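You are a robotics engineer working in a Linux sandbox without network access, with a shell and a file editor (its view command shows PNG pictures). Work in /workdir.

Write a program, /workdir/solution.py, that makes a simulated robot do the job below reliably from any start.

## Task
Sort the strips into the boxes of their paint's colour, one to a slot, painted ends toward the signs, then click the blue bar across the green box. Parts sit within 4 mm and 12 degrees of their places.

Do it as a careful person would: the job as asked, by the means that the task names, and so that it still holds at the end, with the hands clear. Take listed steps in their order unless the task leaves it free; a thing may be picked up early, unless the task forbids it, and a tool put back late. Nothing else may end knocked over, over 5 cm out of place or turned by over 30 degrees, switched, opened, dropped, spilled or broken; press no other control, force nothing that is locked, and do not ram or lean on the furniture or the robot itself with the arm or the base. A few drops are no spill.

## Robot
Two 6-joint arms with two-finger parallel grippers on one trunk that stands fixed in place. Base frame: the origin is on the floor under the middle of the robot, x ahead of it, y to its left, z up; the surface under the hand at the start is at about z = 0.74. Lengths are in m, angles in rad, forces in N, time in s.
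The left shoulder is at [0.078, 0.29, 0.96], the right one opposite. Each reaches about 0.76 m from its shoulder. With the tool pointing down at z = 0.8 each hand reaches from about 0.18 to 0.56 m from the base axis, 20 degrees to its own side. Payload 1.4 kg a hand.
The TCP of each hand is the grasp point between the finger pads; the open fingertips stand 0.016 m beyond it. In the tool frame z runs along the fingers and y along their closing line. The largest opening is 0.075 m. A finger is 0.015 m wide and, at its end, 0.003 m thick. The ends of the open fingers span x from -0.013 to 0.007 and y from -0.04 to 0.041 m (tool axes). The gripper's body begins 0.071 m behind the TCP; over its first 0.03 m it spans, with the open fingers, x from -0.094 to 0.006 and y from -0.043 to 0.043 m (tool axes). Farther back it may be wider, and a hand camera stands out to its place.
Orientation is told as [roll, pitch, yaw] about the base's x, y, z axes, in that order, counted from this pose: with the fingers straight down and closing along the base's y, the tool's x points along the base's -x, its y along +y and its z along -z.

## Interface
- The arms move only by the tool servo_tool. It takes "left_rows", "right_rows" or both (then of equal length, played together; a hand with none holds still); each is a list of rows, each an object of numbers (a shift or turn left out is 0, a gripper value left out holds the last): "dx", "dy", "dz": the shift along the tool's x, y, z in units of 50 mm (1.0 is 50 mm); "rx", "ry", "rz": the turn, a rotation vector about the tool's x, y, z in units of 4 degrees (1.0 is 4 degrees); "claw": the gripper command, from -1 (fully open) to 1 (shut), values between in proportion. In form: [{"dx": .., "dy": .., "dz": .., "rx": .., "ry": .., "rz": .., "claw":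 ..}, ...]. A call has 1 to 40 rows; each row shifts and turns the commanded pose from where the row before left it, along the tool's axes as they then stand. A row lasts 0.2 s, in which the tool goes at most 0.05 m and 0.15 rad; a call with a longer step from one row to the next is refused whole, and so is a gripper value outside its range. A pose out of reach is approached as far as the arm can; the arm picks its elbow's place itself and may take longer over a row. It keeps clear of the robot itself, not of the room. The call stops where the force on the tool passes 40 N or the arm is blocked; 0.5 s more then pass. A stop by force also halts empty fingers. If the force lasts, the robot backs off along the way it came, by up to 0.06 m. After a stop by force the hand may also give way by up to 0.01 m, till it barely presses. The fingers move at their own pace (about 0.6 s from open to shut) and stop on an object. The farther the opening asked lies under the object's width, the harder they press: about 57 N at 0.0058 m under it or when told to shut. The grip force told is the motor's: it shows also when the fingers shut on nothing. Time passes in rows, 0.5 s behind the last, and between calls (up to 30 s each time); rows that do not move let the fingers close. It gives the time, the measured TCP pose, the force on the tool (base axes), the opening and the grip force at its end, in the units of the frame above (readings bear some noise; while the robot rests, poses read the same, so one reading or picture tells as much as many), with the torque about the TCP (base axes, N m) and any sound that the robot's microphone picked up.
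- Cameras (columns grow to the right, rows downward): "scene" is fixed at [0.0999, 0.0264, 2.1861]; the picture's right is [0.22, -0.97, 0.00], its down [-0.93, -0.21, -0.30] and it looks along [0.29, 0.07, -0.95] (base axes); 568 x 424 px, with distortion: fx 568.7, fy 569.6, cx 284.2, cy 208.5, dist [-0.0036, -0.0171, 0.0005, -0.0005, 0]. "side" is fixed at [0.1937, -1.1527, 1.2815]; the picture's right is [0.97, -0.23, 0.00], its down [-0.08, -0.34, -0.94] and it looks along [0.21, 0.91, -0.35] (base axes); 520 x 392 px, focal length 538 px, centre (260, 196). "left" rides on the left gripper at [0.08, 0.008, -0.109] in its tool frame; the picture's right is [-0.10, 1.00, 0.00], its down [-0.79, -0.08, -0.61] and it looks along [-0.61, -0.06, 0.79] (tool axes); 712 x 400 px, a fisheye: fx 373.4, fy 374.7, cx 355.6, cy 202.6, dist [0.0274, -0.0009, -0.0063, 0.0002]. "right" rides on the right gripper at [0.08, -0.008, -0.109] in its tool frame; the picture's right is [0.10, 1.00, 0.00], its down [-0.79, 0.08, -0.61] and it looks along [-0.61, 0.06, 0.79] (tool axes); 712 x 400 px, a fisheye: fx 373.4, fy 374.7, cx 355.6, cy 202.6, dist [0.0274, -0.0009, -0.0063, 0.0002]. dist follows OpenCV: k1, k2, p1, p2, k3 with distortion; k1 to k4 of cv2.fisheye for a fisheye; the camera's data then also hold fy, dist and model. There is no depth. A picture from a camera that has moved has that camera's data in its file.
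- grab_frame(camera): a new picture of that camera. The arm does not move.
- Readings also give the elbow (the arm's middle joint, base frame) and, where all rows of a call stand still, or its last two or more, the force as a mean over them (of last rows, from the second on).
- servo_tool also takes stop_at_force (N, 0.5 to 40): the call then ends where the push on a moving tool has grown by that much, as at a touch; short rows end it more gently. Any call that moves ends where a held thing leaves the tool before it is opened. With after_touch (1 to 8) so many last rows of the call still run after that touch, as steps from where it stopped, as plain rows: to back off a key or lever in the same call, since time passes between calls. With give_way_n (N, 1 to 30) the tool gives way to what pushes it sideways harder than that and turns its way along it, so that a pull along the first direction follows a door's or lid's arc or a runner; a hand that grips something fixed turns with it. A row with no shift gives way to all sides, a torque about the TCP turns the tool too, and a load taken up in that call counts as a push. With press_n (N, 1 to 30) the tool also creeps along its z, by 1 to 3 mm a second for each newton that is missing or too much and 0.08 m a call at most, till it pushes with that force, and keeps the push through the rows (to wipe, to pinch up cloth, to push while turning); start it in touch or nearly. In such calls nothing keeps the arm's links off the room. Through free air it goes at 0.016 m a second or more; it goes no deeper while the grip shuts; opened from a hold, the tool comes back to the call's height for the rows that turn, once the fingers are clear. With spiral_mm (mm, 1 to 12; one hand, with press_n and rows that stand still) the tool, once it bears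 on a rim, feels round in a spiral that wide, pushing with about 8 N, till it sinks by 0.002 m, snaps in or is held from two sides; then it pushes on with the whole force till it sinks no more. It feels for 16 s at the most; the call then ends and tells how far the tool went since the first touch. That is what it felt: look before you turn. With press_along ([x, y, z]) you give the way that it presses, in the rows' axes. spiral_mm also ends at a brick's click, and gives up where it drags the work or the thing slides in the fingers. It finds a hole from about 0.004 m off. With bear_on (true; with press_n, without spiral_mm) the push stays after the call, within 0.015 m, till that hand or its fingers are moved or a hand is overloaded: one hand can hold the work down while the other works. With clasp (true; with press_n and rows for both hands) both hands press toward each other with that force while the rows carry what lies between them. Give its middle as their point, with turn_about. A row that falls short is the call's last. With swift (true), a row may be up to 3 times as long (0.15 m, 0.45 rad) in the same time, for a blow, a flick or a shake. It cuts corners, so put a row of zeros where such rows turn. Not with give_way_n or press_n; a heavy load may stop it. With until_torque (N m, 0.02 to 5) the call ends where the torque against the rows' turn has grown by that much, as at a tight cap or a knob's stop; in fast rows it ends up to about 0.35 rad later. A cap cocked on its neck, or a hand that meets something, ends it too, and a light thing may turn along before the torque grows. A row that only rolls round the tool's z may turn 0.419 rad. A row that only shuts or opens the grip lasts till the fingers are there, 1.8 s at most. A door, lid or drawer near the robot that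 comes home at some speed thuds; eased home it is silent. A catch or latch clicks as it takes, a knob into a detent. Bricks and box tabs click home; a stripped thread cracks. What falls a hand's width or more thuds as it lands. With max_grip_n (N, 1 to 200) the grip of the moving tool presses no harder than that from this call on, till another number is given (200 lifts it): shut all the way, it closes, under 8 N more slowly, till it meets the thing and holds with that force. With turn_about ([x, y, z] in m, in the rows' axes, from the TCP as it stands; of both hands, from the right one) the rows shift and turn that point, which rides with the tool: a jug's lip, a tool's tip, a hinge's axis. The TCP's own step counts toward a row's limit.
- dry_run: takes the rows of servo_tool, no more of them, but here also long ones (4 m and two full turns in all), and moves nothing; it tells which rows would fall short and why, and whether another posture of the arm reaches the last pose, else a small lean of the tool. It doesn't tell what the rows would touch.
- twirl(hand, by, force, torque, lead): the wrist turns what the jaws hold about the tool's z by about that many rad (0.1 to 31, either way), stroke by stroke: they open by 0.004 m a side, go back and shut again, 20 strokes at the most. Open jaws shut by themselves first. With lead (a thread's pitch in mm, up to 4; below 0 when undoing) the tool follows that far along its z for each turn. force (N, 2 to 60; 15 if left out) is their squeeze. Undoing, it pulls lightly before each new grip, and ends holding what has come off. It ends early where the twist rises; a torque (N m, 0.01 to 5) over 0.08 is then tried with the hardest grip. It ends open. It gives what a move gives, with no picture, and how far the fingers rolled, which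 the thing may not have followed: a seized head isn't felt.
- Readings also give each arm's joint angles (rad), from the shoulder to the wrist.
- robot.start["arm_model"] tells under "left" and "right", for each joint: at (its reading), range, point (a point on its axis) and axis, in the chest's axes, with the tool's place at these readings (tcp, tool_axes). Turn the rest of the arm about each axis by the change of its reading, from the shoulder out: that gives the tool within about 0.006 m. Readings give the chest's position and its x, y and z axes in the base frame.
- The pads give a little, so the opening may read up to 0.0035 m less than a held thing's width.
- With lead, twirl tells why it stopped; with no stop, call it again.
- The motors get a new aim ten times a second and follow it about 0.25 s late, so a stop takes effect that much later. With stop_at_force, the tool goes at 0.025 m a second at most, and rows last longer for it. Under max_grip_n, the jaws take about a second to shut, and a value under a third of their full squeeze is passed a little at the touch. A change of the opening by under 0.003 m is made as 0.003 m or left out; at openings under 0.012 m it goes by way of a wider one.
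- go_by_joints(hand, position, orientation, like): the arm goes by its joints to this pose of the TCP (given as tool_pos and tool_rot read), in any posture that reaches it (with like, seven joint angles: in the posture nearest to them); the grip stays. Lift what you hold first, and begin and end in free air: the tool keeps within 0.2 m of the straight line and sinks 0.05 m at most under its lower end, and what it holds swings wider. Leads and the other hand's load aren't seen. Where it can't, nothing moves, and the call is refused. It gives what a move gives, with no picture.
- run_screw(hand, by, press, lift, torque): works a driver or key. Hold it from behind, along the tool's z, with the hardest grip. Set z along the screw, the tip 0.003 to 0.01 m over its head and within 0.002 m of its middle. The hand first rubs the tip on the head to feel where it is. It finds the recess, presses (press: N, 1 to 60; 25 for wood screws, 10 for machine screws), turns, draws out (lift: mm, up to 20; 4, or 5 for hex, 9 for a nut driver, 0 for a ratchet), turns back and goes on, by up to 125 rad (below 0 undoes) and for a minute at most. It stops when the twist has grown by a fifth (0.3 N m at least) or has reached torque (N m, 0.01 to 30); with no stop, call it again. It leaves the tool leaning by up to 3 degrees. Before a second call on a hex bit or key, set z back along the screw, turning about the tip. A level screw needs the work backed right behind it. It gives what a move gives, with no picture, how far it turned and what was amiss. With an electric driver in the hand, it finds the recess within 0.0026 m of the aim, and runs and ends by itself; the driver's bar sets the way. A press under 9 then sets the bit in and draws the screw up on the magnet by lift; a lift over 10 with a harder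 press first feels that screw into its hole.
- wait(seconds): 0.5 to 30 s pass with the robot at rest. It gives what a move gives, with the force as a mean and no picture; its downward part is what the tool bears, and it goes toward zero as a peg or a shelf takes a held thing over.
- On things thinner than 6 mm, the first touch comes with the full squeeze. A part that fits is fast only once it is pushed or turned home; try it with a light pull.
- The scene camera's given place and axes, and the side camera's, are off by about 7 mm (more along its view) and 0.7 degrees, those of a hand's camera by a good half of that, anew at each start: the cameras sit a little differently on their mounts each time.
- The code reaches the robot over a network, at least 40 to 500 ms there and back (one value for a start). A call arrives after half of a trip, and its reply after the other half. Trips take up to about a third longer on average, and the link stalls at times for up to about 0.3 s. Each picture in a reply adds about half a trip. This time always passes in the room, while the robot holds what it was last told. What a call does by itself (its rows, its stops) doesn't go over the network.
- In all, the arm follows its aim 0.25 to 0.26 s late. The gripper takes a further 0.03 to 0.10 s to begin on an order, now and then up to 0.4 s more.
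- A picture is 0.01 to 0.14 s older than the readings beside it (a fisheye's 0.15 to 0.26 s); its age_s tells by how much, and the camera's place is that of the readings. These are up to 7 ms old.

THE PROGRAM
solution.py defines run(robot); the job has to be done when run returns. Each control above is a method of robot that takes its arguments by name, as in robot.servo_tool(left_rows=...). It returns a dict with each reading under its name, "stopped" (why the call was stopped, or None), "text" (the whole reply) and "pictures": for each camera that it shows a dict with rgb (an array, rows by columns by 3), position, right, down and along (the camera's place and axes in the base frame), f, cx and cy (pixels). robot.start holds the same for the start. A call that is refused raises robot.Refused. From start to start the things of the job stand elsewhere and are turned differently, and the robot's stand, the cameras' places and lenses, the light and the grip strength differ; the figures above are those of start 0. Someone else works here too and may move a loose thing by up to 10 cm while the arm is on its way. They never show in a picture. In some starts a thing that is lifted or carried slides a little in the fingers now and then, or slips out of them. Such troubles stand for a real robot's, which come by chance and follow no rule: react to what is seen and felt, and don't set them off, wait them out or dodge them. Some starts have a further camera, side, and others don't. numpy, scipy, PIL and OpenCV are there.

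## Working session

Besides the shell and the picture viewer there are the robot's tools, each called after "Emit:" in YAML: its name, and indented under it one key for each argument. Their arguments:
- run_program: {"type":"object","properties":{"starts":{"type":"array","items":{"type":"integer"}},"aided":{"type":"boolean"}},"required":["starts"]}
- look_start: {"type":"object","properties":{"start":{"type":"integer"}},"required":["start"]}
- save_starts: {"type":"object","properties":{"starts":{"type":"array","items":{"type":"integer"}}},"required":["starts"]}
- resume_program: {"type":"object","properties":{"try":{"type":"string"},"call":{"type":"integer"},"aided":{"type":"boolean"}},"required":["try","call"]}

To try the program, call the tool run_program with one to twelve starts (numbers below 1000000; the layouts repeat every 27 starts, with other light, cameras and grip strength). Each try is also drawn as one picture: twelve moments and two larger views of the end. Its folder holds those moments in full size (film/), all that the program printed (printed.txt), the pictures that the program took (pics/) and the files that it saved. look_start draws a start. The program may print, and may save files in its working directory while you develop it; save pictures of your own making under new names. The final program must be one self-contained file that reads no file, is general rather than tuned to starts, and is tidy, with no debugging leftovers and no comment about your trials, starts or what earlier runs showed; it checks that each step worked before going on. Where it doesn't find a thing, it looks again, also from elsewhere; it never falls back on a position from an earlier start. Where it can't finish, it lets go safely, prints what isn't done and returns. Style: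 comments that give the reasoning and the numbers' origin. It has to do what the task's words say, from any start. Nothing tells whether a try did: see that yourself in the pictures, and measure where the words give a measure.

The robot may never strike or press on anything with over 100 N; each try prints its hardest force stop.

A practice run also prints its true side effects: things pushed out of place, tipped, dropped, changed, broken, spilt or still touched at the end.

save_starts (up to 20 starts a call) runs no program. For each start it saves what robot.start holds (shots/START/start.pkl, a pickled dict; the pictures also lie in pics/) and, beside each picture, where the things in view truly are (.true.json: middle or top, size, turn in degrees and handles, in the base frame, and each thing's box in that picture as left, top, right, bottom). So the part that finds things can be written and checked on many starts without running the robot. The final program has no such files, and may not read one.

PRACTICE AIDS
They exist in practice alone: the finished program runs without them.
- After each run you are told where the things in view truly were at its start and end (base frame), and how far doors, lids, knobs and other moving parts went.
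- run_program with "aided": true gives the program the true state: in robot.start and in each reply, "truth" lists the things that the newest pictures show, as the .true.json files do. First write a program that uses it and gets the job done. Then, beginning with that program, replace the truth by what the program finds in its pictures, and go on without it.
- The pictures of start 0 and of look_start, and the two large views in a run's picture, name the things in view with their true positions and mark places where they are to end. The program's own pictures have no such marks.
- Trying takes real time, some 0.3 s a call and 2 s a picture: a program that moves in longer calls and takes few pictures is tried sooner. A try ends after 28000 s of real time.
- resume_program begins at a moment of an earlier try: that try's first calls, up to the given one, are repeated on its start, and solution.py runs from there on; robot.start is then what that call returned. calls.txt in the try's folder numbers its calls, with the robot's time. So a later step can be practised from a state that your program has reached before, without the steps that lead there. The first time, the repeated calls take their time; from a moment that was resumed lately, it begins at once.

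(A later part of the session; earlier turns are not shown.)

```bash
cd /workdir; cat src/e_job.py src/f_strips.py
```

```text
# ---------------------------------------------------------------------------------- the table

LEAST_TILT = 20 * DEG  # from here on the camera sees both combs
MOST_TILT = 39 * DEG  # the camera then hangs 20 mm above the fingertips
HALF_TURN = turn(yaw=np.pi)
COMBS = np.array([[-COMB, 0, 0], [COMB, 0, 0]]) * MM


def hold(back, depth, tilt, roll=0.0):
    """The tool in a long thing's frame: the fingertips are so far before and below its middle."""
    return turn(roll) @ shift(-back, 0, -depth) @ tilted(tilt) @ shift(*-TIP)


def withdrawn(thing, grip, by):
    """The tool drawn back from its grip, across the thing and along the fingers' faces."""
    way = np.cross([1, 0, 0], grip[:3, 1])
    return thing @ shift(*by * way * np.sign(way[2])) @ grip


class Table:
    """What stands where, and the moves that strips and bar have in common."""

    def __init__(self, robot):
        self.robot = robot
        self.arms = [Arm(robot, "left"), Arm(robot, "right")]
        self.working = None
        self.sightings = []  # (arm, joint angles, pose seen from the tool, whether of the boxes)
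        self.boxes = {}  # the boxes' pose as each arm last saw it
        self.rack = {}  # the pose of each arm's rack
        self.waiting = {}  # for each arm: y of a rack slot -> (colour, painted end points ahead)
        self.placed = {}  # y of a box slot -> colour

    def park(self, arm):
        arm.rise()
        arm.travel(shift(0.25, 0.46 * arm.side, 0.98) @ tilted(0), opening=WIDE_OPEN, rest=1)

    def use(self, arm):
        """One arm works at a time, the other waits at its side."""
        if self.working not in (None, arm):
            self.park(self.working)
        self.working = arm

    def back_off(self):
        """After a step that went wrong: straight up, slowly."""
        if self.working is not None:
            with suppress(Trouble):
                self.working.rise(speed=0.06)

    # ------------------------------------------------------------------------------ finding

    def overviews(self, arm):
        """Pictures of the table: from the scene camera, then from the hand held high."""
        self.use(None)
        view = View(self.robot.grab_frame(camera="scene")["pictures"]["scene"])
        if self.sightings:
            # Its given pose is off by 20 mm on the table; the known boxes mend that to 4 mm.
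            boxes = self.boxes[self.sightings[-1][0]]
            seen, share = fit(view, boxes_shape(), boxes, spread([20, 20, 12], [0.01, 0.01, 0.7]))
            note('scene', share, to_step(inverse(boxes) @ seen) * 1000)
            if share > 0.6:
                view.camera = boxes @ inverse(seen) @ view.camera
        yield view
        self.use(arm)
        for x, y, yaw in ((0.38, 0.25, 0.2), (0.38, 0.15, -0.4), (0.46, 0.3, 0.0)):
            arm.travel(shift(x, y * arm.side, 1.02) @ turn(yaw=yaw * arm.side) @ tilted(0.45))
            yield arm.look()

    def look_from(self, arm, frame, back, aside, height, yaw=0.0):
        """Look at a thing from this place in its frame, or the nearest one in reach."""
        self.use(arm)
        for nearer, tilt in product(np.arange(0, 0.4, 0.01), (20, 25, 30, 35)):
            tool = (frame @ shift(0, aside, height) @ turn(yaw=yaw) @ shift(-back - nearer)
                    @ tilted(tilt * DEG))
            if arm.ease(tool) > 0.12:
                arm.rise()
                arm.travel(tool, opening=WIDE_OPEN)
                return arm.look()
        raise Trouble("a thing lies out of sight")

    def survey(self):
        for arm in self.arms:
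            self.park(arm)
        for arm in self.arms[::-1]:
            self.find_boxes(arm)
            self.find_rack(arm)
        colours = [colour for rack in self.waiting.values() for colour, _ in rack.values()]
        if any(colours.count(colour) > count for colour, (_, count) in BOXES.items()):
            raise Trouble("there are more strips of one colour than slots")

    def find_boxes(self, arm):
        for overview in self.overviews(arm):
            boxes, score = spot(overview, BOX_PATCHES, 25, np.arange(-12, 13, 3) * DEG, (0.2, 0.9, -0.5, 0.5))
            boxes = self.boxes[arm] = raised(boxes, BOX_FOOT * MM)
            note('boxes', boxes[:2, 3] * 1000, score)
            if score < 0.15:
                continue
            # The dark fingers show best against the boxes.
            view = self.look_from(arm, boxes, 0.07, 0.02 * arm.side, 0.11, -0.5 * arm.side)
            if not arm.find_mount(view):
                continue
            first, first_share = search(view, boxes_shape(), boxes)
            sighting = (arm, arm.angles, inverse(arm.tool) @ first, True)
            second, share = search(self.look_from(arm, boxes, 0.06, 0.15 * arm.side, 0.09), boxes_shape(), first)
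            note('boxes seen', first_share, share)
            if min(first_share, share) > 0.7:
                self.sightings += [sighting, (arm, arm.angles, inverse(arm.tool) @ second, True)]
                return self.calibrate()
        raise Trouble("the boxes are not found")

    def find_rack(self, arm):
        """Find the rack on the arm's side and, the first time, read its strips' paint."""
        shape = rack_shape(self.waiting.get(arm, RACK_SLOTS))
        area = (0.2, 0.8, *sorted([self.boxes[arm][1, 3] + 0.1 * arm.side, 0.8 * arm.side]))
        for overview in self.overviews(arm):
            rack, score = spot(overview, RACK_PATCHES, 15, np.arange(-45, 45, 3) * DEG, area)
            rack = rack @ shift(15 * MM)  # the brown base reaches farther back than ahead
            note('rack', rack[:2, 3] * 1000, heading(rack) / DEG, score)
            if score < 0.1:
                continue
            sightings, paint = [], 0
            for aside, height in ((0, 0.14), (-0.022, 0.10), (0.022, 0.10), (0, 0.10)):
                view = self.look_from(arm, rack, 0.05, aside, height)
                rack, share = search(view, shape, rack)
                note('rack seen', share)
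                # A fit that is one slot off finds up to 0.85 of the edges.
                if share > 0.88:
                    sightings.append((arm, arm.angles, inverse(arm.tool) @ rack, False))
                    paint = paint + paint_seen(view, rack)
            if len(sightings) < 2:
                continue
            if arm not in self.waiting:
                second, first = np.sort(paint.reshape(8, 6))[:, -2:].T
                note(first, second)
                if (first < 3 * second + 4).any():
                    continue
                self.waiting[arm] = {y: paint_named(votes) for y, votes in zip(RACK_SLOTS, paint)}
                note(''.join(c[0].upper() if a else c[0] for c, a in self.waiting[arm].values()))
            self.sightings += sightings
            return self.calibrate()
        raise Trouble(f"the {arm.name} rack is not found")

    def calibrate(self):
        """Find the joint offsets with which the boxes keep one place and all things lie level."""
        boxes = next(iter(self.boxes.values()))
        boxes = shift(*boxes[:2, 3], TABLE + BOX_FOOT * MM) @ turn(yaw=heading(boxes))

        def misses(values):
            fixed = boxes @ shift(*values[12:14]) @ turn(yaw=values[14])
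            parts = [values[:12] / 0.04, values[12:] / 0.02]
            for arm, angles, relative, is_boxes in self.sightings:
                offsets = values[:12].reshape(2, 6)[self.arms.index(arm)]
                seen = tool_for(angles + offsets, arm.side) @ relative
                if is_boxes:
                    parts.append(to_step(inverse(fixed) @ seen) / spread(1.5, 0.25))
                else:
                    parts.append([(seen[2, 3] - TABLE) / MM, *seen[:2, 2] / (0.25 * DEG)])
            return np.concatenate(parts)

        result = least_squares(misses, np.zeros(15), loss="soft_l1")
        note('joints', result.x * 1000, np.sqrt(np.mean(result.fun ** 2)))
        for arm, offsets in zip(self.arms, result.x[:12].reshape(2, 6)):
            arm.offsets = offsets
        for arm, angles, relative, is_boxes in self.sightings:
            seen = tool_for(angles + arm.offsets, arm.side) @ relative
            (self.boxes if is_boxes else self.rack)[arm] = seen

    def see_boxes(self, arm, view):
        """A right fit finds 0.8 of the edges or more, a wrong one under 0.45."""
        for doubt in (spread(4, 0.8), spread(8, 1.5)):
            boxes, share = fit(view, boxes_shape(self.placed), self.boxes[arm], doubt)
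            note('boxes', share, to_step(inverse(self.boxes[arm]) @ boxes) * 1000)
            if share > 0.6:
                self.boxes[arm] = boxes
                return boxes
        raise Trouble("the boxes are not seen")

    # ------------------------------------------------------------------------------ handling

    def room(self, arm, points):
        """How far each point lies from the boxes, the racks and the robot's body."""
        things = [(self.boxes[arm], BOX_BULK), (np.eye(4), BODY_BULK),
                  *((rack, RACK_BULK) for rack in self.rack.values())]
        return np.min([clearance(frame, bulk, points) for frame, bulk in things], 0)

    def hand_room(self, arm, tool, opening=35 * MM):
        """The hand's clearance; only the fingers may come near the table."""
        centres, radii = hand_balls(tool, opening)
        over_table = (centres[..., 2] - radii - TABLE)[..., -len(BODY_BALLS):]
        return np.minimum((self.room(arm, centres) - radii).min(-1), over_table.min(-1))

    def reach_for(self, arm, thing, grip, see, opening, hover):
        """Bring the open fingers round a thing, after lining them up just above it.

        see(view, guess) finds the thing's pose.  Returns that pose and the last view.
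        """
        self.use(arm)
        arm.rise()
        arm.travel(raised(withdrawn(thing, grip, hover), 20 * MM), opening=opening, rest=0)
        for height, slack in ((hover, [8, 2.5, 8]), (0, [3, 1.3, 2])):
            for _ in range(4):
                goal = withdrawn(thing, grip, height)
                if arm.ease(goal) < -0.045:
                    raise Moved("a thing lies out of reach")
                arm.move(goal, speed=0.05)
                view = arm.look()
                thing = see(view, thing)
                along = thing @ turn(roll=np.arcsin(grip[2, 1]))
                miss = abs(arm.miss(withdrawn(thing, grip, height), [TIP, TIP - [0.04, 0, 0]], along))
                note('at', height * 1000, miss.ravel() * 1000)
                if (miss < np.multiply(slack, MM)).all():
                    break
            else:
                if miss[:, 1].max() > 4 * MM:
                    raise Trouble("the fingers do not line up")
        return thing, view

    def free_place(self, arm, taker, grip, height):
        """A pose on the bare table before the boxes where arm can put down what it holds, and
        taker can take it with this grip."""
        line = np.linspace([-0.1, 0, 0], [0.1, 0, 0], 9)
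        boxes, best = self.boxes[arm], (None, 0)
        for x, y, yaw in product(np.arange(-0.26, -0.13, 0.02), np.arange(-0.3, 0.31, 0.03),
                                 np.arange(0, 360, 15) * DEG):
            place = shift(boxes[0, 3] + x, boxes[1, 3] + y, TABLE + height) @ turn(yaw=yaw)
            points = carry(place, line)
            # The table reaches 0.33 m before the boxes' middle.  1 mm of room counts as 0.012 rad.
            room = min(*self.room(arm, points), *(points[:, 0] - boxes[0, 3] + 0.34))
            merit = 12 * (room - 0.025)
            for mover, tool in ((arm, place @ inverse(arm.held)), (taker, place @ grip)):
                if merit > best[1]:
                    merit = min(merit, mover.ease(tool), mover.ease(raised(tool, 0.08)),
                                20 * (self.hand_room(arm, tool) - 0.008))
            if merit > best[1]:
                best = (place, merit)
        if best[0] is None:
            raise Trouble("there is no free place on the table")
        note('free place', best[0][:2, 3] * 1000, heading(best[0]) / DEG, best[1])
        return best[0]

    def put_down(self, arm, place):
        """Set what the arm holds on the table, and say where it stands."""
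        tool, width = place @ inverse(arm.held), arm.opening
        arm.travel(raised(tool, 25 * MM), rest=0)
        arm.move(raised(tool, 4 * MM), speed=0.05, rest=1)
        if not arm.press(10, 24 * MM):  # this also swings a slanting thing flat
            raise Trouble("the table is not felt")
        arm.relax()
        stands, grip = arm.tool @ arm.held, inverse(arm.held)
        note('stands', to_step(inverse(place) @ stands) * 1000, arm.force)
        arm.held = None
        # Fingers that are 2 mm away on each side keep a wobbling strip from tipping over.
        arm.grip(width + 5 * MM)
        arm.grip(max(24 * MM, width + 10 * MM))
        arm.move(withdrawn(stands, grip, 25 * MM), speed=0.05, rest=0)
        return raised(levelled(stands), place[2, 3] - stands[2, 3])


# ---------------------------------------------------------------------------------- the strips

GRIP_OPENING = 14 * MM  # in a comb the neighbours stand 21 mm away, and a finger is 7 mm thick


def strip_grip(tilt):
    """The fingertips reach to 1 mm above the strip's lower edge, between its middle and the near
    comb: from there the camera has the near end in view."""
    return hold(32 * MM, 5 * MM, tilt)


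class Strips:
    def __init__(self, table):
        self.table = table

    def sort(self):
        """In the order of the instruction board.  Strips that face the wrong way come last in each
        rack: they get the inner slots, where the other arm may be the better one."""
        waiting = self.table.waiting
        for colour, arm, ahead in product(BOXES, self.table.arms, (True, False)):
            for slot in [y for y, paint in waiting[arm].items() if paint == (colour, ahead)]:
                self.sort_one(arm, slot)

    def sort_one(self, arm, rack_slot):
        table = self.table
        colour, ahead = table.waiting[arm][rack_slot]
        slot = max((y for y in BOX_SLOTS[colour] if y not in table.placed), key=lambda y: y * arm.side)
        tilts = {other: least_tilt(other, table.boxes[other] @ shift(0, slot * MM, (RIM + 12) * MM))
                 for other in table.arms}
        # Passing a strip over is worth 14 degrees of tilt, unless it has to be put down anyway.
        placer = min(tilts, key=lambda other: tilts[other] + (other is not arm) * (14 if ahead else 1) * DEG)
        if tilts[placer] > MOST_TILT:
            raise Trouble(f"a {colour} slot is out of reach")
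        note('=====', arm.name, colour, ahead, slot, placer.name, tilts[placer] / DEG)
        ready = ahead and placer is arm
        self.pick(arm, rack_slot, tilts[placer] if ready else LEAST_TILT)
        for _ in range(5):
            try:
                if not ready:
                    self.regrasp(arm, placer, strip_grip(tilts[placer]))
                self.place(placer, slot)
                table.placed[slot] = colour
                return
            except Trouble as trouble:
                note('TROUBLE', repr(trouble))
                arm, ready = table.working, False
                if arm.held is None:
                    raise
                table.back_off()
        raise Trouble(f"a {colour} strip does not go into its slot")

    def pick(self, arm, slot, tilt):
        """Take a strip out of the arm's rack."""
        table = self.table
        paint = table.waiting[arm][slot]
        in_rack = shift(0, slot * MM, RACK_SEAT * MM)
        facing = np.eye(4) if paint[1] else HALF_TURN

        def see(view, _):
            shape = rack_shape(table.waiting[arm])
            rack, share = best_in_row(view, shape, fit(view, shape, table.rack[arm], spread(4, 0.8)))
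            note('rack', share, to_step(inverse(table.rack[arm]) @ rack) * 1000)
            moved = np.linalg.norm((rack - table.rack[arm])[:3, 3]) > 8 * MM
            if share < (0.88 if moved else 0.6):
                raise Moved("the rack is not where it was")
            table.rack[arm] = rack
            return rack @ in_rack

        for _ in range(4):
            strip = table.rack[arm] @ in_rack
            grip = strip_grip(min(max(tilt, least_tilt(arm, strip)), MOST_TILT))
            try:
                strip, view = table.reach_for(arm, strip, grip, see, GRIP_OPENING, 20 * MM)
                self.take(arm, strip @ facing, view)
                break
            except Trouble as trouble:
                note('TROUBLE', repr(trouble))
                arm.grip(GRIP_OPENING)
                table.find_rack(arm)
        else:
            raise Trouble(f"a {paint[0]} strip cannot be taken from its rack")
        del table.waiting[arm][slot]

    def take(self, arm, strip, view):
        """Shut the fingers on the strip that this view shows between them."""
        offset, plainness = near_end(view, strip)
        note('end', offset * 1000, plainness)
        if plainness > 0.18 and (inverse(strip) @ arm.tool)[0, 3] < 0:
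            strip = strip @ shift(offset)
        arm.held = inverse(arm.tool) @ strip
        arm.grip(0)

    def lift(self, arm):
        arm.move(raised(arm.tool, 15 * MM), speed=0.05, rest=0)

    def regrasp(self, arm, taker, grip):
        """Stand the strip on the table and take it anew: this turns it round, passes it to the
        other arm, or mends a grip that has slid."""
        table, shape = self.table, strip_shape(ends=True)
        self.lift(arm)
        first = table.put_down(arm, table.free_place(arm, taker, grip, STRIP_HEIGHT / 2 * MM))

        def see(view, guess):
            strip, share = best_of(fit(view, shape, guess @ shift(y=aside * MM), spread([7, 4, 1], [0.1, 1, 2]))
                                   for aside in (0, -9, 9))
            note('standing', share, to_step(inverse(first) @ strip) * 1000)
            if share < 0.7:
                raise Moved("the strip does not stand where it was put")
            return strip

        strip, _ = table.reach_for(taker, first, raised(grip, 4 * MM), see, 30 * MM, 18 * MM)
        # Seen from above, a lone strip's height is uncertain.  Fingertips on the table settle it,
        # and its near end then tells where it stands lengthwise.
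        if not taker.press(4):
            raise Trouble("the table is not felt")
        view = taker.look()
        for _ in range(3):
            strip = strip @ shift(z=carry(inverse(strip) @ taker.tool, TIP)[2] + STRIP_HEIGHT / 2 * MM)
            strip = strip @ shift(near_end(view, strip, 14)[0])
            strip, share = refine(view, shape, strip, strip, spread([1, 2, 0.05], [0.1, 1, 1]))
            note('touched', share, to_step(inverse(first) @ strip) * 1000)
        self.take(taker, strip, view)

    def see_held(self, arm, view):
        """Correct the held strip's pose: it twists a little as the pads take it.

        The camera looks along the strip, so it can't tell a slide from a swing between the pads.
        Both move the near end in the picture, though.
        """
        guess = arm.tool @ arm.held
        strip, share = fit(view, strip_shape(), guess, spread([0.01, 1, 0.01], [0.01, 0.01, 0.8]))
        offset, plainness = near_end(view, strip)
        note('held', share, to_step(inverse(guess) @ strip)[[1, 5]] * 1000, offset * 1000, plainness)
        if share < 0.4 or (abs(offset) > 1.3 * MM and plainness > 0.18):
            raise Trouble("the strip has moved in the fingers")
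        arm.held = inverse(arm.tool) @ strip

    def place(self, arm, slot):
        """Put the held strip into a slot.

        The box is only 4 mm longer than the strip.  So the near end, which the camera sees, dips
        in first, well clear of its wall; then the strip draws back to that wall, which leaves the
        same room for the far end.
        """
        table = self.table

        def at(x, height, slope=3.5 * DEG):
            """The tool with the lower corner of the strip's near end at this height."""
            corner = shift(-HALF_STRIP * MM, 0, -STRIP_HEIGHT / 2 * MM)
            return (table.boxes[arm] @ shift((x - HALF_STRIP) * MM, slot * MM, height * MM)
                    @ turn(pitch=-slope) @ inverse(corner) @ inverse(arm.held))

        def look():
            view = arm.look()
            table.see_boxes(arm, view)
            self.see_held(arm, view)

        def miss(*where):
            return arm.miss(at(*where), carry(arm.held, COMBS), table.boxes[arm])

        self.lift(arm)
        arm.travel(at(-25, 72), rest=0)
        arm.move(at(-4, RIM + 10), speed=0.07)
        for _ in range(3):
            look()
            arm.move(at(2.3, RIM + 4), speed=0.04)
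            arm.settle(at(2.3, RIM + 4), carry(arm.held, COMBS), np.array([1.2, 2, 2]) * MM)
            arm.move(at(2.3, RIM - 4), at(-1.5, RIM - 6), speed=0.025, free=False)
            for _ in range(6):
                look()
                off = miss(-1.5, RIM - 6)
                note('steer', off.ravel() * 1000, arm.force)
                if (abs(off[:, 1]) < 1 * MM).all() and off[0, 0] < 1.2 * MM:
                    break
                arm.move(at(-1.5, RIM - 6), speed=0.03, free=arm.force[2] < 3)
            arm.move(at(-1.5, RIM - 14), at(-1, BOX_SEAT - 6.5, 0), speed=0.02, free=False)
            table.see_boxes(arm, arm.look())
            off = miss(-1, BOX_SEAT - 6, 0)
            note('seat', off.ravel() * 1000, arm.force)
            if off[0, 2] < 3 * MM:
                return self.release(arm, slot)
            arm.move(raised(arm.tool, 10 * MM), at(0, RIM + 8), speed=0.04)
        raise Trouble("the strip does not go in")

    def release(self, arm, slot):
        """Let go and look from aside; a strip that is not down in both combs is taken again."""
        arm.relax()
        tool, held, arm.held = arm.tool, arm.held, None
        arm.grip(GRIP_OPENING - 2 * MM)
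        arm.move(raised(tool, 25 * MM), speed=0.05, rest=0)
        arm.move(shift(0, 0.04 * arm.side, 50 * MM) @ tool, speed=0.1)
        view = arm.look()
        seat = self.table.see_boxes(arm, view) @ shift(0, slot * MM, BOX_SEAT * MM)
        share = Crossings(view, strip_shape(), seat, 3).share(1.5)
        note('seated', share)
        if share < 0.75:
            arm.move(raised(tool, 30 * MM), tool, speed=0.04, free=False)
            arm.held = held
            arm.grip(0)
            raise Trouble("the strip is not seated")


def least_tilt(arm, strip):
    """Leaning the fingers ahead lengthens the arm's reach."""
    for tilt in np.arange(LEAST_TILT, MOST_TILT, 2 * DEG):
        if arm.ease(strip @ strip_grip(tilt)) > 0:
            return tilt
    return np.inf
```

```bash
cd /workdir; cat src/g_bar.py; cat dev/wrap.py dev/s.sh dev/n.sh dev/show.py dev/se.py dev/har.py dev/ov.py; ls runs; ls runs/022* | head -30
```

```text
# ---------------------------------------------------------------------------------- the bar

BAR_OPENING = 35 * MM  # 4 mm to each side of the beam's diagonal


def bar_grip(back, tilt, roll=0.0):
    """The fingertips go 6 mm past the beam's middle, or until the lower one is 1 mm above the
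    table."""
    lower = BAR_OPENING / 2 + 2.5 * MM
    depth = min(6 * MM, ((BAR_MIDDLE - 1) * MM - lower * abs(np.sin(roll))) / np.cos(roll))
    return hold(back, depth, tilt, roll)


def see_bar(view, guess, doubt):
    """Find the bar with all else blacked out.  That blurs its outline by a pixel, which is 5 mm
    in range, so the picture itself has the last word."""
    bar, blue_share = fit(view.only_blue(), bar_shape(), guess, doubt)
    bar, share = refine(view, bar_shape(), bar, guess, doubt, (3, 2, 2))
    note('bar', blue_share, share, to_step(inverse(guess) @ bar) * 1000, bar[:3, 3] * 1000)
    return bar, min(blue_share, share)


class Bar:
    def __init__(self, table):
        self.table = table
        self.tried = None  # the poses of bar and tool in the last try to bring it nearer
        self.failed = []  # the tool's poses in the tries that did not work out
        back, tilt, roll = np.array(list(product((30, 45, 60, 70, 80, 88), (4, 12, 20, 26, 30, 33, 36, 39),
                                                 range(-42, 43, 3)))).T
        self.grips = np.array(list(map(bar_grip, back * MM, tilt * DEG, roll * DEG)))
        self.hovers = np.array([withdrawn(np.eye(4), grip, 20 * MM) for grip in self.grips])
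        self.costs = abs(roll) + back / 8 + abs(tilt - 20) / 3
        self.dbg = np.c_[back, tilt, roll]

    def fit(self):
        """A bar that can't be gripped as its notches demand is first brought to a better place."""
        table = self.table
        placer, grip, roll = self.plan_place()
        for _ in range(14):
            try:
                arm = table.working
                if arm is not None and arm.held is not None:
                    table.put_down(arm, table.free_place(arm, placer, grip, BAR_MIDDLE * MM))
                bar = self.find()
                for facing in (bar, bar @ HALF_TURN):
                    tool = facing @ grip
                    if placer.ease(tool) > 0 and table.hand_room(placer, tool) > 8 * MM:
                        self.take(placer, facing, grip)
                        snaps = placer.snaps
                        self.lay(placer, roll)
                        return self.click(placer, snaps)
                self.bring_nearer(bar)
            except Trouble as trouble:
                note('TROUBLE', repr(trouble))
                table.back_off()
        raise Trouble("the bar does not get into its place")

    def find(self):
        """From above, for the signs hide it from a hand.  It stands on the table or on a box."""
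        table, yaws = self.table, np.arange(0, 180, 2) * DEG
        for view in (view for arm in table.arms for view in table.overviews(arm)):
            for on_box, height in ((False, BAR_MIDDLE), (True, BOX_FOOT + BAR_SEAT + 4)):
                bar, score = spot(view, BAR_PATCHES, height, yaws, (0.15, 0.95, -0.7, 0.8))
                note('spot', bar[:3, 3] * 1000, heading(bar) / DEG, score)
                if (table.room(table.arms[0], bar[:3, 3]) < 0) == on_box:
                    bar, share = see_bar(view, raised(bar, height * MM), spread([5, 5, 0.1], [0.01, 0.01, 3]))
                    if share > 0.55:
                        return bar
        raise Trouble("the bar is not found")

    def best_grip(self, bar):
        """The best way to take the bar up: its cost, the arm, the bar's pose and the grip.

        The cost counts degrees of roll; 1 mm of room short of 14 adds 8, 1 mm of reach short of 5
        adds 4.  Under 60 is good, over 130 the hand would run into a sign.
        """
        best = (np.inf, None, None, None)
        for arm, facing in product(self.table.arms, (bar, bar @ HALF_TURN)):
            ease = arm.ease(facing @ self.grips)
            near = np.flatnonzero(ease > -0.03)
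            tools = facing @ np.stack([self.grips[near], self.hovers[near]])
            room = self.table.hand_room(arm, tools).min(0)
            room += bar[2, 3] - TABLE - BAR_MIDDLE * MM  # on a box, the fingers may dip into it
            costs = self.costs[near] + 8 * (14 - room / MM).clip(0) + 400 * (0.05 - ease[near]).clip(0)
            costs += self.setbacks(tools[0])
            if costs.min(initial=np.inf) < best[0]:
                best = (costs.min(), arm, facing, self.grips[near[costs.argmin()]])
                self.why = (arm.name, self.dbg[near[costs.argmin()]], round(room[costs.argmin()] * 1000), round(ease[near[costs.argmin()]], 2))
        return best

    def best_stroke(self, bar, step, count):
        """The best way to draw the bar by up to so many steps: its cost, the arm, the tool's first
        pose and the number of steps.

        A shut fingertip on its top reaches 50 mm farther than a grip, and fits between the signs.
        """
        leans = np.array([turn(yaw=aside * DEG) @ tilted(lean * DEG) @ turn(yaw=spin * DEG) @ shift(*-TIP)
                          for aside, lean, spin in product((-30, -15, 0, 15, 30), range(8, 66, 3), range(-105, 106, 15))])
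        best = (np.inf, None, None, 0)
        for arm, along in product(self.table.arms, np.arange(-80, 81, 20) * MM):
            tools = arm.facing(bar @ shift(along, 0, BEAM * MM)) @ leans
            risks = np.zeros(len(tools))
            for done in range(count + 1):
                moved = shift(*done * step) @ tools
                ease, room = arm.ease(moved), self.table.hand_room(arm, moved, 0)
                risks = np.maximum(risks, 5 * (14 - room / MM).clip(0) + 200 * (0.05 - ease).clip(0))
                free = (ease > -0.03) & (room > 4 * MM)
                if not free.any():
                    break
                tools, risks = tools[free], risks[free]
                costs = risks + self.setbacks(tools) + 15 * np.log(count / max(done, 1))
                if done >= 2 and costs.min() < best[0]:
                    best = (costs.min(), arm, tools[costs.argmin()], done)
                    self.why_drag = (arm.name, along * 1000, done, count, round(risks[costs.argmin()]), np.round(best[2][:3, 2], 2), np.round(best[2][:3, 0], 2))
        return best

    def setbacks(self, tools):
        """An added cost for each try from a like pose that left the bar where it was."""
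        return sum(30 * (abs(tools - failed).max((1, 2)) < 0.15) for failed in self.failed)

    def bring_nearer(self, bar):
        """Take the bar up if there is a good grip, else drag it toward a place that has one.

        It is 24 mm high and 22 mm wide: drawn over 25 degrees off its length, it might tip over.
        """
        table = self.table
        if self.tried is not None and np.linalg.norm((self.tried[0] - bar)[:2, 3]) < 12 * MM:
            self.failed.append(self.tried[1])
        cost, *fetch = self.best_grip(bar)
        note('plan', cost, self.why if cost < 1e9 else None)
        goals = []
        for end, veer in product((0, 180), range(-24, 25, 12)) if cost > 60 else ():
            step = (bar @ turn(yaw=(end + veer) * DEG))[:3, 0] * 20 * MM
            for count in range(2, 17, 2):
                goal = shift(*count * step) @ bar
                if table.room(table.arms[0], carry(goal, np.linspace(*BAR_ENDS, 9))).min() < 15 * MM:
                    break
                goals.append((self.best_grip(goal)[0] + 2 * count + abs(veer) / 4, step, count))
        best = (cost - 10 if cost < 130 else np.inf, None)
        for goal_cost, step, count in sorted(goals, key=lambda goal: goal[0])[:8]:
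            if goal_cost < min(best[0], 130):
                stroke_cost, arm, start, count = self.best_stroke(bar, step, count)
                if goal_cost + stroke_cost < best[0]:
                    best = (goal_cost + stroke_cost, arm, start, step, count)
                    why = (goal_cost, stroke_cost, np.round(step * 1000), self.why_drag)
        if best[1] is not None:
            note('drag plan', *why)
            self.tried = (bar, best[2])
            self.drag(bar, *best[1:])
        elif cost < 130:
            self.tried = (bar, fetch[1] @ fetch[2])
            self.fetch(*fetch)
        else:
            raise Trouble("the bar lies out of reach")

    def see_lying(self, arm, view, found, last):
        """Where a sign hides the bar, the last look has to do."""
        view.screens = [(self.table.boxes[arm], BOX_BULK + np.array([[-2], [2]]) * MM)]
        if len(bar_shape().seen(view, last)) < 50:
            return last
        bar, share = see_bar(view, found, spread([3, 5, 2], [0.01, 0.6, 2]))
        if share < 0.55:
            raise Moved("the bar is not where it was")
        return bar

    def drag(self, found, arm, start, step, count):
        self.table.use(arm)
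        arm.travel(raised(start, 25 * MM), opening=0)
        bar = found
        for height in (14, 5):
            bar = self.see_lying(arm, arm.look(), found, bar)
            touch = raised(shift(*(bar - found)[:3, 3]) @ start, height * MM)
            arm.move(touch, speed=0.04)
        arm.settle(touch, [TIP], 2 * MM)
        # The bar follows a finger that bears on it with 2 N.
        touch, bearing = raised(touch, -6 * MM), arm.bearing(3.5)
        arm.move(touch, speed=0.02, free=False, rest=0)
        arm.follow([touch], rest=3, free=False, bearing=bearing)
        note('drag off', to_step(inverse(start) @ arm.tool) * 1000, (arm.tool - start)[:3, 3] * 1000, arm.force)
        arm.look()
        for _ in range(count):
            last, touch = touch, shift(*step) @ touch
            arm.follow(between(last, touch, 7 * MM, 1), rest=1, free=False, bearing=bearing)
            note('dragged', to_step(inverse(touch) @ arm.tool)[3:] * 1000, (arm.tool - touch)[:3, 3] * 1000, arm.force)
            if (abs(arm.miss(touch, [TIP])) > np.array([15, 15, 8]) * MM).any():  # caught, or slid off
                break
        arm.look()
        arm.relax()
        arm.move(raised(arm.tool, 15 * MM), speed=0.04, rest=0)

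    def fetch(self, arm, bar, grip):
        self.take(arm, bar, grip)
        # Nearer the shoulder, and with no sign in the way, the camera shows how it is held.
        arm.travel(arm.facing(arm.tool) @ shift(-0.13, 0, 0.08) @ inverse(arm.facing(arm.tool)) @ arm.tool)
        self.see_held(arm, arm.look(), spread([4, 2, 2], [4, 2, 2]))

    def take(self, arm, found, grip):
        """Take the bar from the table.  A rolled hand holds the beam by two opposite edges, which
        lie so low that the lower finger has to feel for the table."""
        def see(view, last):
            return self.see_lying(arm, view, found, last)

        bar, _ = self.table.reach_for(arm, found, raised(grip, 3 * MM), see, BAR_OPENING, 20 * MM)
        if abs(grip[2, 1]) > np.sin(15 * DEG):
            arm.press(5, 14 * MM, (bar @ grip - withdrawn(bar, grip, 1))[:3, 3])
            bar = see(arm.look(), bar)
        # If the upper finger misses its edge, the lower one only nudges the bar by 4 mm.
        arm.grip(18.5 * MM, rest=4)
        note('shut', arm.opening * 1000, arm.reply[arm.name + '_grasp_force'])
        if arm.opening < 20 * MM:
            arm.grip(BAR_OPENING)
            raise Trouble("the fingers have missed the bar")
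        arm.held = inverse(arm.tool) @ bar
        arm.held[1, 3] = 0  # the fingers centre it
        arm.grip(0)
        arm.move(raised(arm.tool, 15 * MM), speed=0.05, rest=0)

    def see_held(self, arm, view, doubt):
        guess = arm.tool @ arm.held
        if arm.opening < 22.5 * MM:  # the beam lies flat against the pads
            guess = guess @ turn(roll=np.arcsin(arm.held[1, 2]) * np.sign(arm.held[1, 1]))
        for widen in (1, 4):
            bar, share = see_bar(view, guess, widen * doubt)
            if share > 0.6:
                arm.held = inverse(arm.tool) @ bar
                return
        raise Trouble("the bar has moved in the fingers")

    def seat(self, arm):
        return self.table.boxes[arm] @ shift(z=BAR_SEAT * MM) @ turn(yaw=-arm.side * np.pi / 2)

    def plan_place(self):
        """The arm, grip and roll with which the bar reaches its notches most nearly level."""
        options = []
        for arm, back, tilt, roll in product(self.table.arms, (40, 55, 70), (22, 30, 36), range(-24, 25, 2)):
            tool = self.seat(arm) @ turn(roll * DEG) @ bar_grip(back * MM, tilt * DEG)
            ease = min(arm.ease(tool), arm.ease(raised(tool, 0.02)))
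            if ease > 0.03:
                cost = abs(roll) + back / 15 + tilt / 8 - arm.side - 10 * min(ease, 0.3)
                options.append((cost, arm, back, tilt, roll, ease))
        if not options:
            raise Trouble("the notches are out of reach")
        _, arm, back, tilt, roll, ease = min(options, key=lambda option: option[0])
        note('place plan', arm.name, back, tilt, roll, ease)
        return arm, bar_grip(back * MM, tilt * DEG), roll * DEG

    def lay(self, arm, roll):
        """Lay the bar into the green box's notches.

        Its legs straddle the box with 2 mm of play.  So the near leg goes down first, clear of its
        wall, and is brought up against it.  The notches leave as little: a bar that has landed
        on the rim drops into them when the loosened fingers stroke it from side to side.
        """
        def at(x, height, slope=5 * DEG):
            """The tool with the bar's near end this far along and above its seat."""
            end = shift(-HALF_BAR * MM)
            return (self.seat(arm) @ shift(x * MM, 0, height * MM) @ end @ turn(roll, -slope)
                    @ inverse(end) @ inverse(arm.held))

        def look():
            """How far the near end lies above its seat."""
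            view = arm.look()
            self.see_held(arm, view, spread([2, 1, 1], [2, 1, 1]))
            view.hide_blue()
            self.table.see_boxes(arm, view)
            note('off', (carry(inverse(self.seat(arm)) @ arm.tool @ arm.held, BAR_ENDS) - BAR_ENDS).ravel() / MM, arm.force)
            return carry(inverse(self.seat(arm)) @ arm.tool @ arm.held, BAR_ENDS[0])[2]

        arm.travel(at(0, 45), rest=0)
        arm.move(at(-3, 30), speed=0.05)
        look()
        for _ in range(3):
            arm.move(raised(arm.tool, max(0, (at(-3, 20) - arm.tool)[2, 3])), at(-3, 22), speed=0.05)
            look()
            arm.move(at(-3, 19), speed=0.04)
            arm.settle(at(-3, 19), carry(arm.held, BAR_ENDS), np.array([1.3, 2, 3]) * MM, self.seat(arm))
            arm.move(at(-3, 0), speed=0.02, free=False)
            if look() < 5 * MM:  # a leg that stands on the wall holds it 7 mm up
                break
        arm.move(at(4.5, 1), at(4, 0, 0), speed=0.02, free=False)
        arm.relax()
        level, arm.held = at(1, 3, 0), None
        arm.grip(28 * MM)
        across = self.seat(arm)[:3, 1] * 5.5 * MM
        arm.move(shift(*across) @ level, shift(*-across) @ level, level, speed=0.02, free=False)
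        arm.grip(BAR_OPENING)
        arm.move(raised(arm.tool, 30 * MM), speed=0.05, rest=0)

    def click(self, arm, snaps):
        """Press the bar's middle with the shut fingertips until it snaps, which takes 12 N."""
        def above(height):
            top = arm.facing(raised(self.seat(arm), (BEAM + height) * MM))
            return top @ tilted(tilt) @ shift(*-TIP)

        for tilt in np.arange(20, 46, 2) * DEG:
            if arm.ease(above(0)) > 0.1:
                break
        for _ in range(3):
            if arm.snaps > snaps:
                return
            arm.travel(above(60), opening=0, rest=4)
            view = arm.look()
            plain = copy(view)
            plain.blind = view.blind.copy()
            plain.hide_blue()
            self.table.see_boxes(arm, plain)
            bar, share = see_bar(view, self.seat(arm), spread([1.5, 2, 3], [3, 1.5, 0.7]))
            off = carry(inverse(self.seat(arm)) @ bar, BAR_ENDS) - BAR_ENDS
            note('lies', off.ravel() / MM)
            if share < 0.55 or abs(off).max() > 4 * MM:
                raise Trouble("the bar does not lie in its notches")
            arm.move(above(8), speed=0.05)
            arm.settle(above(6), [TIP], 2 * MM)
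            arm.press(28, 34 * MM, step=2 * MM)
            arm.relax()
            arm.move(above(30), speed=0.05, rest=0)
        if arm.snaps == snaps:
            raise Trouble("the bar does not snap in")


# ---- development wrapper
import pickle as _pk, traceback as _tb
np.set_printoptions(precision=4, suppress=True, linewidth=200)
_LOG = []
_TXT = []
def note(*a):
    _TXT.append('[%d %.0f] ' % (_Proxy.npic, _Proxy.time) + ' '.join(str(np.round(x, 2)) if isinstance(x, (np.ndarray, float, np.floating)) else str(x) for x in a))
class _Proxy:
    npic = 0; time = 0
    def __init__(s, r):
        s._r = r; s.start = r.start; s.Refused = r.Refused; _LOG.append(('start', {}, r.start))
    def __getattr__(s, n):
        f = getattr(s._r, n)
        def g(**k):
            r = f(**k); d = dict(r)
            if d.get('pictures'):
                _Proxy.npic += 1
                d['pictures'] = {c: dict(p, rgb=cv2.imencode('.png', p['rgb'])[1]) for c, p in d['pictures'].items()}
            _Proxy.time = r.get('time', _Proxy.time)
            if r.get('stopped') or 'out of reach' in r.get('text', ''): note('STOP', r.get('stopped'), [l for l in r['text'].split('\n') if 'reach' in l])
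            for key in r:
                if 'sound' in key or 'hear' in key: note('SOUND', key, r[key])
            if n == 'servo_tool':
                extra = [l for l in r['text'].split('\n') if not l.startswith(('left_', 'right_', 'time', 'chest')) and 'joints allow' not in l]
                if extra: note('TEXT', str(extra)[:300])
            _LOG.append((n, k, d)); return r
        return g
_FITS = []
_fit, _see_bar = fit, see_bar
def _keep(view, rows, guess, doubt, r):
    _FITS.append(dict(pic=_Proxy.npic, camera=view.camera, blind=np.packbits(view.blind), screens=view.screens, rows=rows, guess=guess, doubt=doubt, frame=r[0], share=r[1])); return r
def fit(view, shape, guess, doubt):
    r = _fit(view, shape, guess, doubt)
    return r if len(shape.rows) == _BAR_ROWS else _keep(view, len(shape.rows), guess, doubt, r)
_BAR_ROWS = len(bar_shape().rows)
def see_bar(view, guess, doubt):
    return _keep(view, _BAR_ROWS, guess, doubt, _see_bar(view, guess, doubt))
_run = run
def run(robot):
    try:
        _run(_Proxy(robot))
    except BaseException:
        note(_tb.format_exc()); print(_tb.format_exc()[-600:])
    finally:
        open('notes.txt', 'w').write('\n'.join(_TXT) + '\n'); _pk.dump(_LOG, open('log.pkl', 'wb')); _pk.dump(_FITS, open('fits.pkl', 'wb'))
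#!/bin/bash
# summary of a batch
for d in /workdir/runs/$1_*; do echo "== $(basename $d) strips $(grep -c '=====' $d/notes.txt) seated $(grep -c 'seated' $d/notes.txt) min $(grep seated $d/notes.txt | awk '{print $4}' | sort -n | head -1) end $(tail -1 $d/notes.txt | cut -c1-60)"; grep -E 'TROUBLE|STOP|SOUND|Error|Trouble:|Moved:|Dropped:' $d/notes.txt | tr -s ' ' | cut -c1-130 | head -${2:-12}; done
#!/bin/bash
# n.sh RUN from-pattern [exclude]
sed -n "/$2/,\$p" /workdir/runs/$1/notes.txt | grep -v '^  ' | grep -Ev "${3:-^$}" | tr -s ' ' | sed 's/np.float64//g; s/\[ /[/g' | cut -c1-170
import sys;sys.path+=['/workdir','/workdir/dev']
from replay import *;from tools import sheet
run=sys.argv[1];L=load(run);P=[d for n,k,d in L[1:] if d.get('pictures')]
idx=[int(x) for x in sys.argv[2].split(',')];cols=int(sys.argv[3]) if len(sys.argv)>3 else 3;s=float(sys.argv[4]) if len(sys.argv)>4 else 1
box=[int(x) for x in sys.argv[5].split(',')] if len(sys.argv)>5 else None
ims=[]
for i in idx:
    im=(255*(list(P[i-1]['pictures'].values())[0]['rgb'][...,::-1]/255.)**.75).astype(np.uint8)
    if box:im=im[box[1]:box[3],box[0]:box[2]]
    im=cv2.resize(im,None,fx=s,fy=s,interpolation=cv2.INTER_CUBIC if s>=1 else cv2.INTER_AREA);cv2.putText(im,str(i),(4,20),0,.7,(255,0,255),2);ims.append(im)
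sheet(ims,'/workdir/v/a.png',cols,1)
"""se.py RUN:pic,pic ... : near end of the strip, enlarged, with the fitted end marked"""
from har import *
from ov import data
sys.path.append('/workdir');from tools import sheet
ims=[];n1=len(strip_shape().rows);n2=len(strip_shape(True).rows)
for arg in sys.argv[1:]:
    run,idx=arg.split(':');P,F=data(run)
    for i in map(int,idx.split(',')):
        pic=P[i-1]
        f=[f for f in F if f['rows'] in(n1,n2) and f['pic']==i] or [[f for f in F if f['rows'] in(n1,n2) and f['pic']<i][-1]]
        f=max(f,key=lambda f:f['share']);v=View(pic,f['camera'])
        c=v.pixels(f['frame'],np.array([-86,0,6])*MM);x0,y0=int(c[0])-40,max(0,int(c[1])-40)
        im=(255*(pic['rgb'][y0:y0+90,x0:x0+80,::-1]/255.)**.75).astype(np.uint8);im=cv2.resize(im,None,fx=4,fy=4,interpolation=cv2.INTER_CUBIC)
        for x,z,col in((-86,6,(255,0,255)),(-86,-6,(255,255,0)),(-82,6,(0,0,255))):
            p=(v.pixels(f['frame'],np.array([[x,-6,z],[x,-3,z]])*MM)-[x0,y0]+.5)*4;cv2.line(im,*map(tuple,p.astype(int).tolist()),col,1)
        cv2.putText(im,f'{run[-3:]}:{i}',(4,20),0,.6,(255,0,255),2);ims.append(im)
sheet(ims,'/workdir/v/a.png',5,1)
"""pictures of a logged try with calibrated arms"""
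import sys,re;sys.path+=['/workdir','/workdir/dev']
from replay import *
import solution as S
from solution import *
def notes(run):
    N={}
    for l in open(f'/workdir/runs/{run}/notes.txt'):
        m=re.match(r'\[(\d+) \d+\] (.*)',l)
        if m:N.setdefault(int(m[1]),[]).append(m[2])
    return N
def nums(s):return np.array([float(x) for x in re.findall(r'-?\d+\.?\d*(?:e-?\d+)?',s)])
class One:
    def __init__(s,d):s.d=d
    def grab_frame(s,**k):return s.d
def pictures(run):
    L=load(run);N=notes(run);f=Fake(L);arms={n:Arm(f,n) for n in('left','right')}
    for l in sum(N.values(),[]):
        if l.startswith('mount'):
            a=arms[l.split()[1]];a.mount=inverse(from_step(nums(l)[1:7]/1000))@a.mount
        if l.startswith('joints'):
            v=nums(l)/1000;arms['left'].offsets=v[:6];arms['right'].offsets=v[6:12]
    k=0
    for n,kw,d in L[1:]:
        if n=='grab_frame':
            k+=1
            if kw['camera'] in arms:
                a=arms[kw['camera']];a.robot=One(d);yield k,a,a.look,N.get(k,[]),d
        elif n!='dry_run':
            for a in arms.values():
                if a.name+'_rows' in kw:
                    if kw[a.name+'_rows'][0].get('claw',1)<.5 and a.opening<.003:a.released=a.tool
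                    a.read(d)
"""overlays of logged fits"""
import sys;sys.path+=['/workdir','/workdir/dev']
from replay import *;from tools import sheet
from solution import *
_C={}
def data(run):
    if run not in _C:
        L=load(run);_C[run]=([list(d['pictures'].values())[0] for n,k,d in L[1:] if d.get('pictures')],pickle.load(open(f'/workdir/runs/{run}/fits.pkl','rb')))
    return _C[run]
def view_of(run,f):
    v=View(data(run)[0][f['pic']-1],f['camera']);v.blind=np.unpackbits(f['blind'])[:v.blind.size].reshape(v.blind.shape)>0;v.screens=f['screens'];return v
def draw(v,items,box=None,s=2,label='',img=None):
    im=(255*(np.clip(v.rgb if img is None else img,0,255)[...,::-1]/255.)**.75).astype(np.uint8);box=box or (0,0,im.shape[1],im.shape[0])
    im=cv2.resize(im[box[1]:box[3],box[0]:box[2]],None,fx=s,fy=s,interpolation=cv2.INTER_CUBIC)
    for shape,frame,col in items:
        for p in v.pixels(frame,shape.seen(v,frame)[:,:3]):
            q=((p-box[:2]+.5)*s-.5);cv2.circle(im,(int(round(q[0])),int(round(q[1]))),1,col,-1)
    cv2.putText(im,label,(4,18),0,.6,(255,0,255),2);return im
def bar_fits(run):return [f for f in data(run)[1] if f['rows']==len(bar_shape().rows)]
if __name__=='__main__':
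    run=sys.argv[1];idx=[int(x) for x in sys.argv[2].split(',')];box=tuple(int(x) for x in sys.argv[4].split(',')) if len(sys.argv)>4 else None
    ims=[draw(view_of(run,f),[(bar_shape(),f['frame'],(0,255,255))],box,float(sys.argv[5]) if len(sys.argv)>5 else 2,f"{f['pic']} {f['share']:.2f}") for f in bar_fits(run) if f['pic'] in idx]
    sheet(ims,'/workdir/v/a.png',int(sys.argv[3]),1)
003_start0
004_start0
005_start1
005_start11
005_start17
005_start2
005_start6
006_start0
006_start1
007_start0
007_start2
007_start5
008_start0
008_start1
009_start100
009_start101
009_start104
009_start105
009_start106
009_start109
009_start112
009_start116
009_start120
009_start122
010_start0
010_start10
010_start23
010_start5
011_start0
011_start10
011_start3
011_start5
012_start3
013_start1
013_start19
013_start3
014_start0
014_start10
014_start19
014_start23
014_start3
014_start5
015_start0
015_start10
015_start19
015_start23
015_start5
016_start19
016_start4
017_start1
017_start10
017_start18
017_start4
018_start12
019_start1
019_start10
020_start10
021_start10
022_start200
022_start205
022_start212
022_start216
runs/022_start200:
calls.txt
film
film.png
fits.pkl
log.pkl
notes.txt
pics
printed.txt
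solution.py

runs/022_start205:
calls.txt
film
film.png
fits.pkl
log.pkl
notes.txt
pics
printed.txt
solution.py

runs/022_start212:
calls.txt
film
film.png
fits.pkl
log.pkl
notes.txt
pics
```

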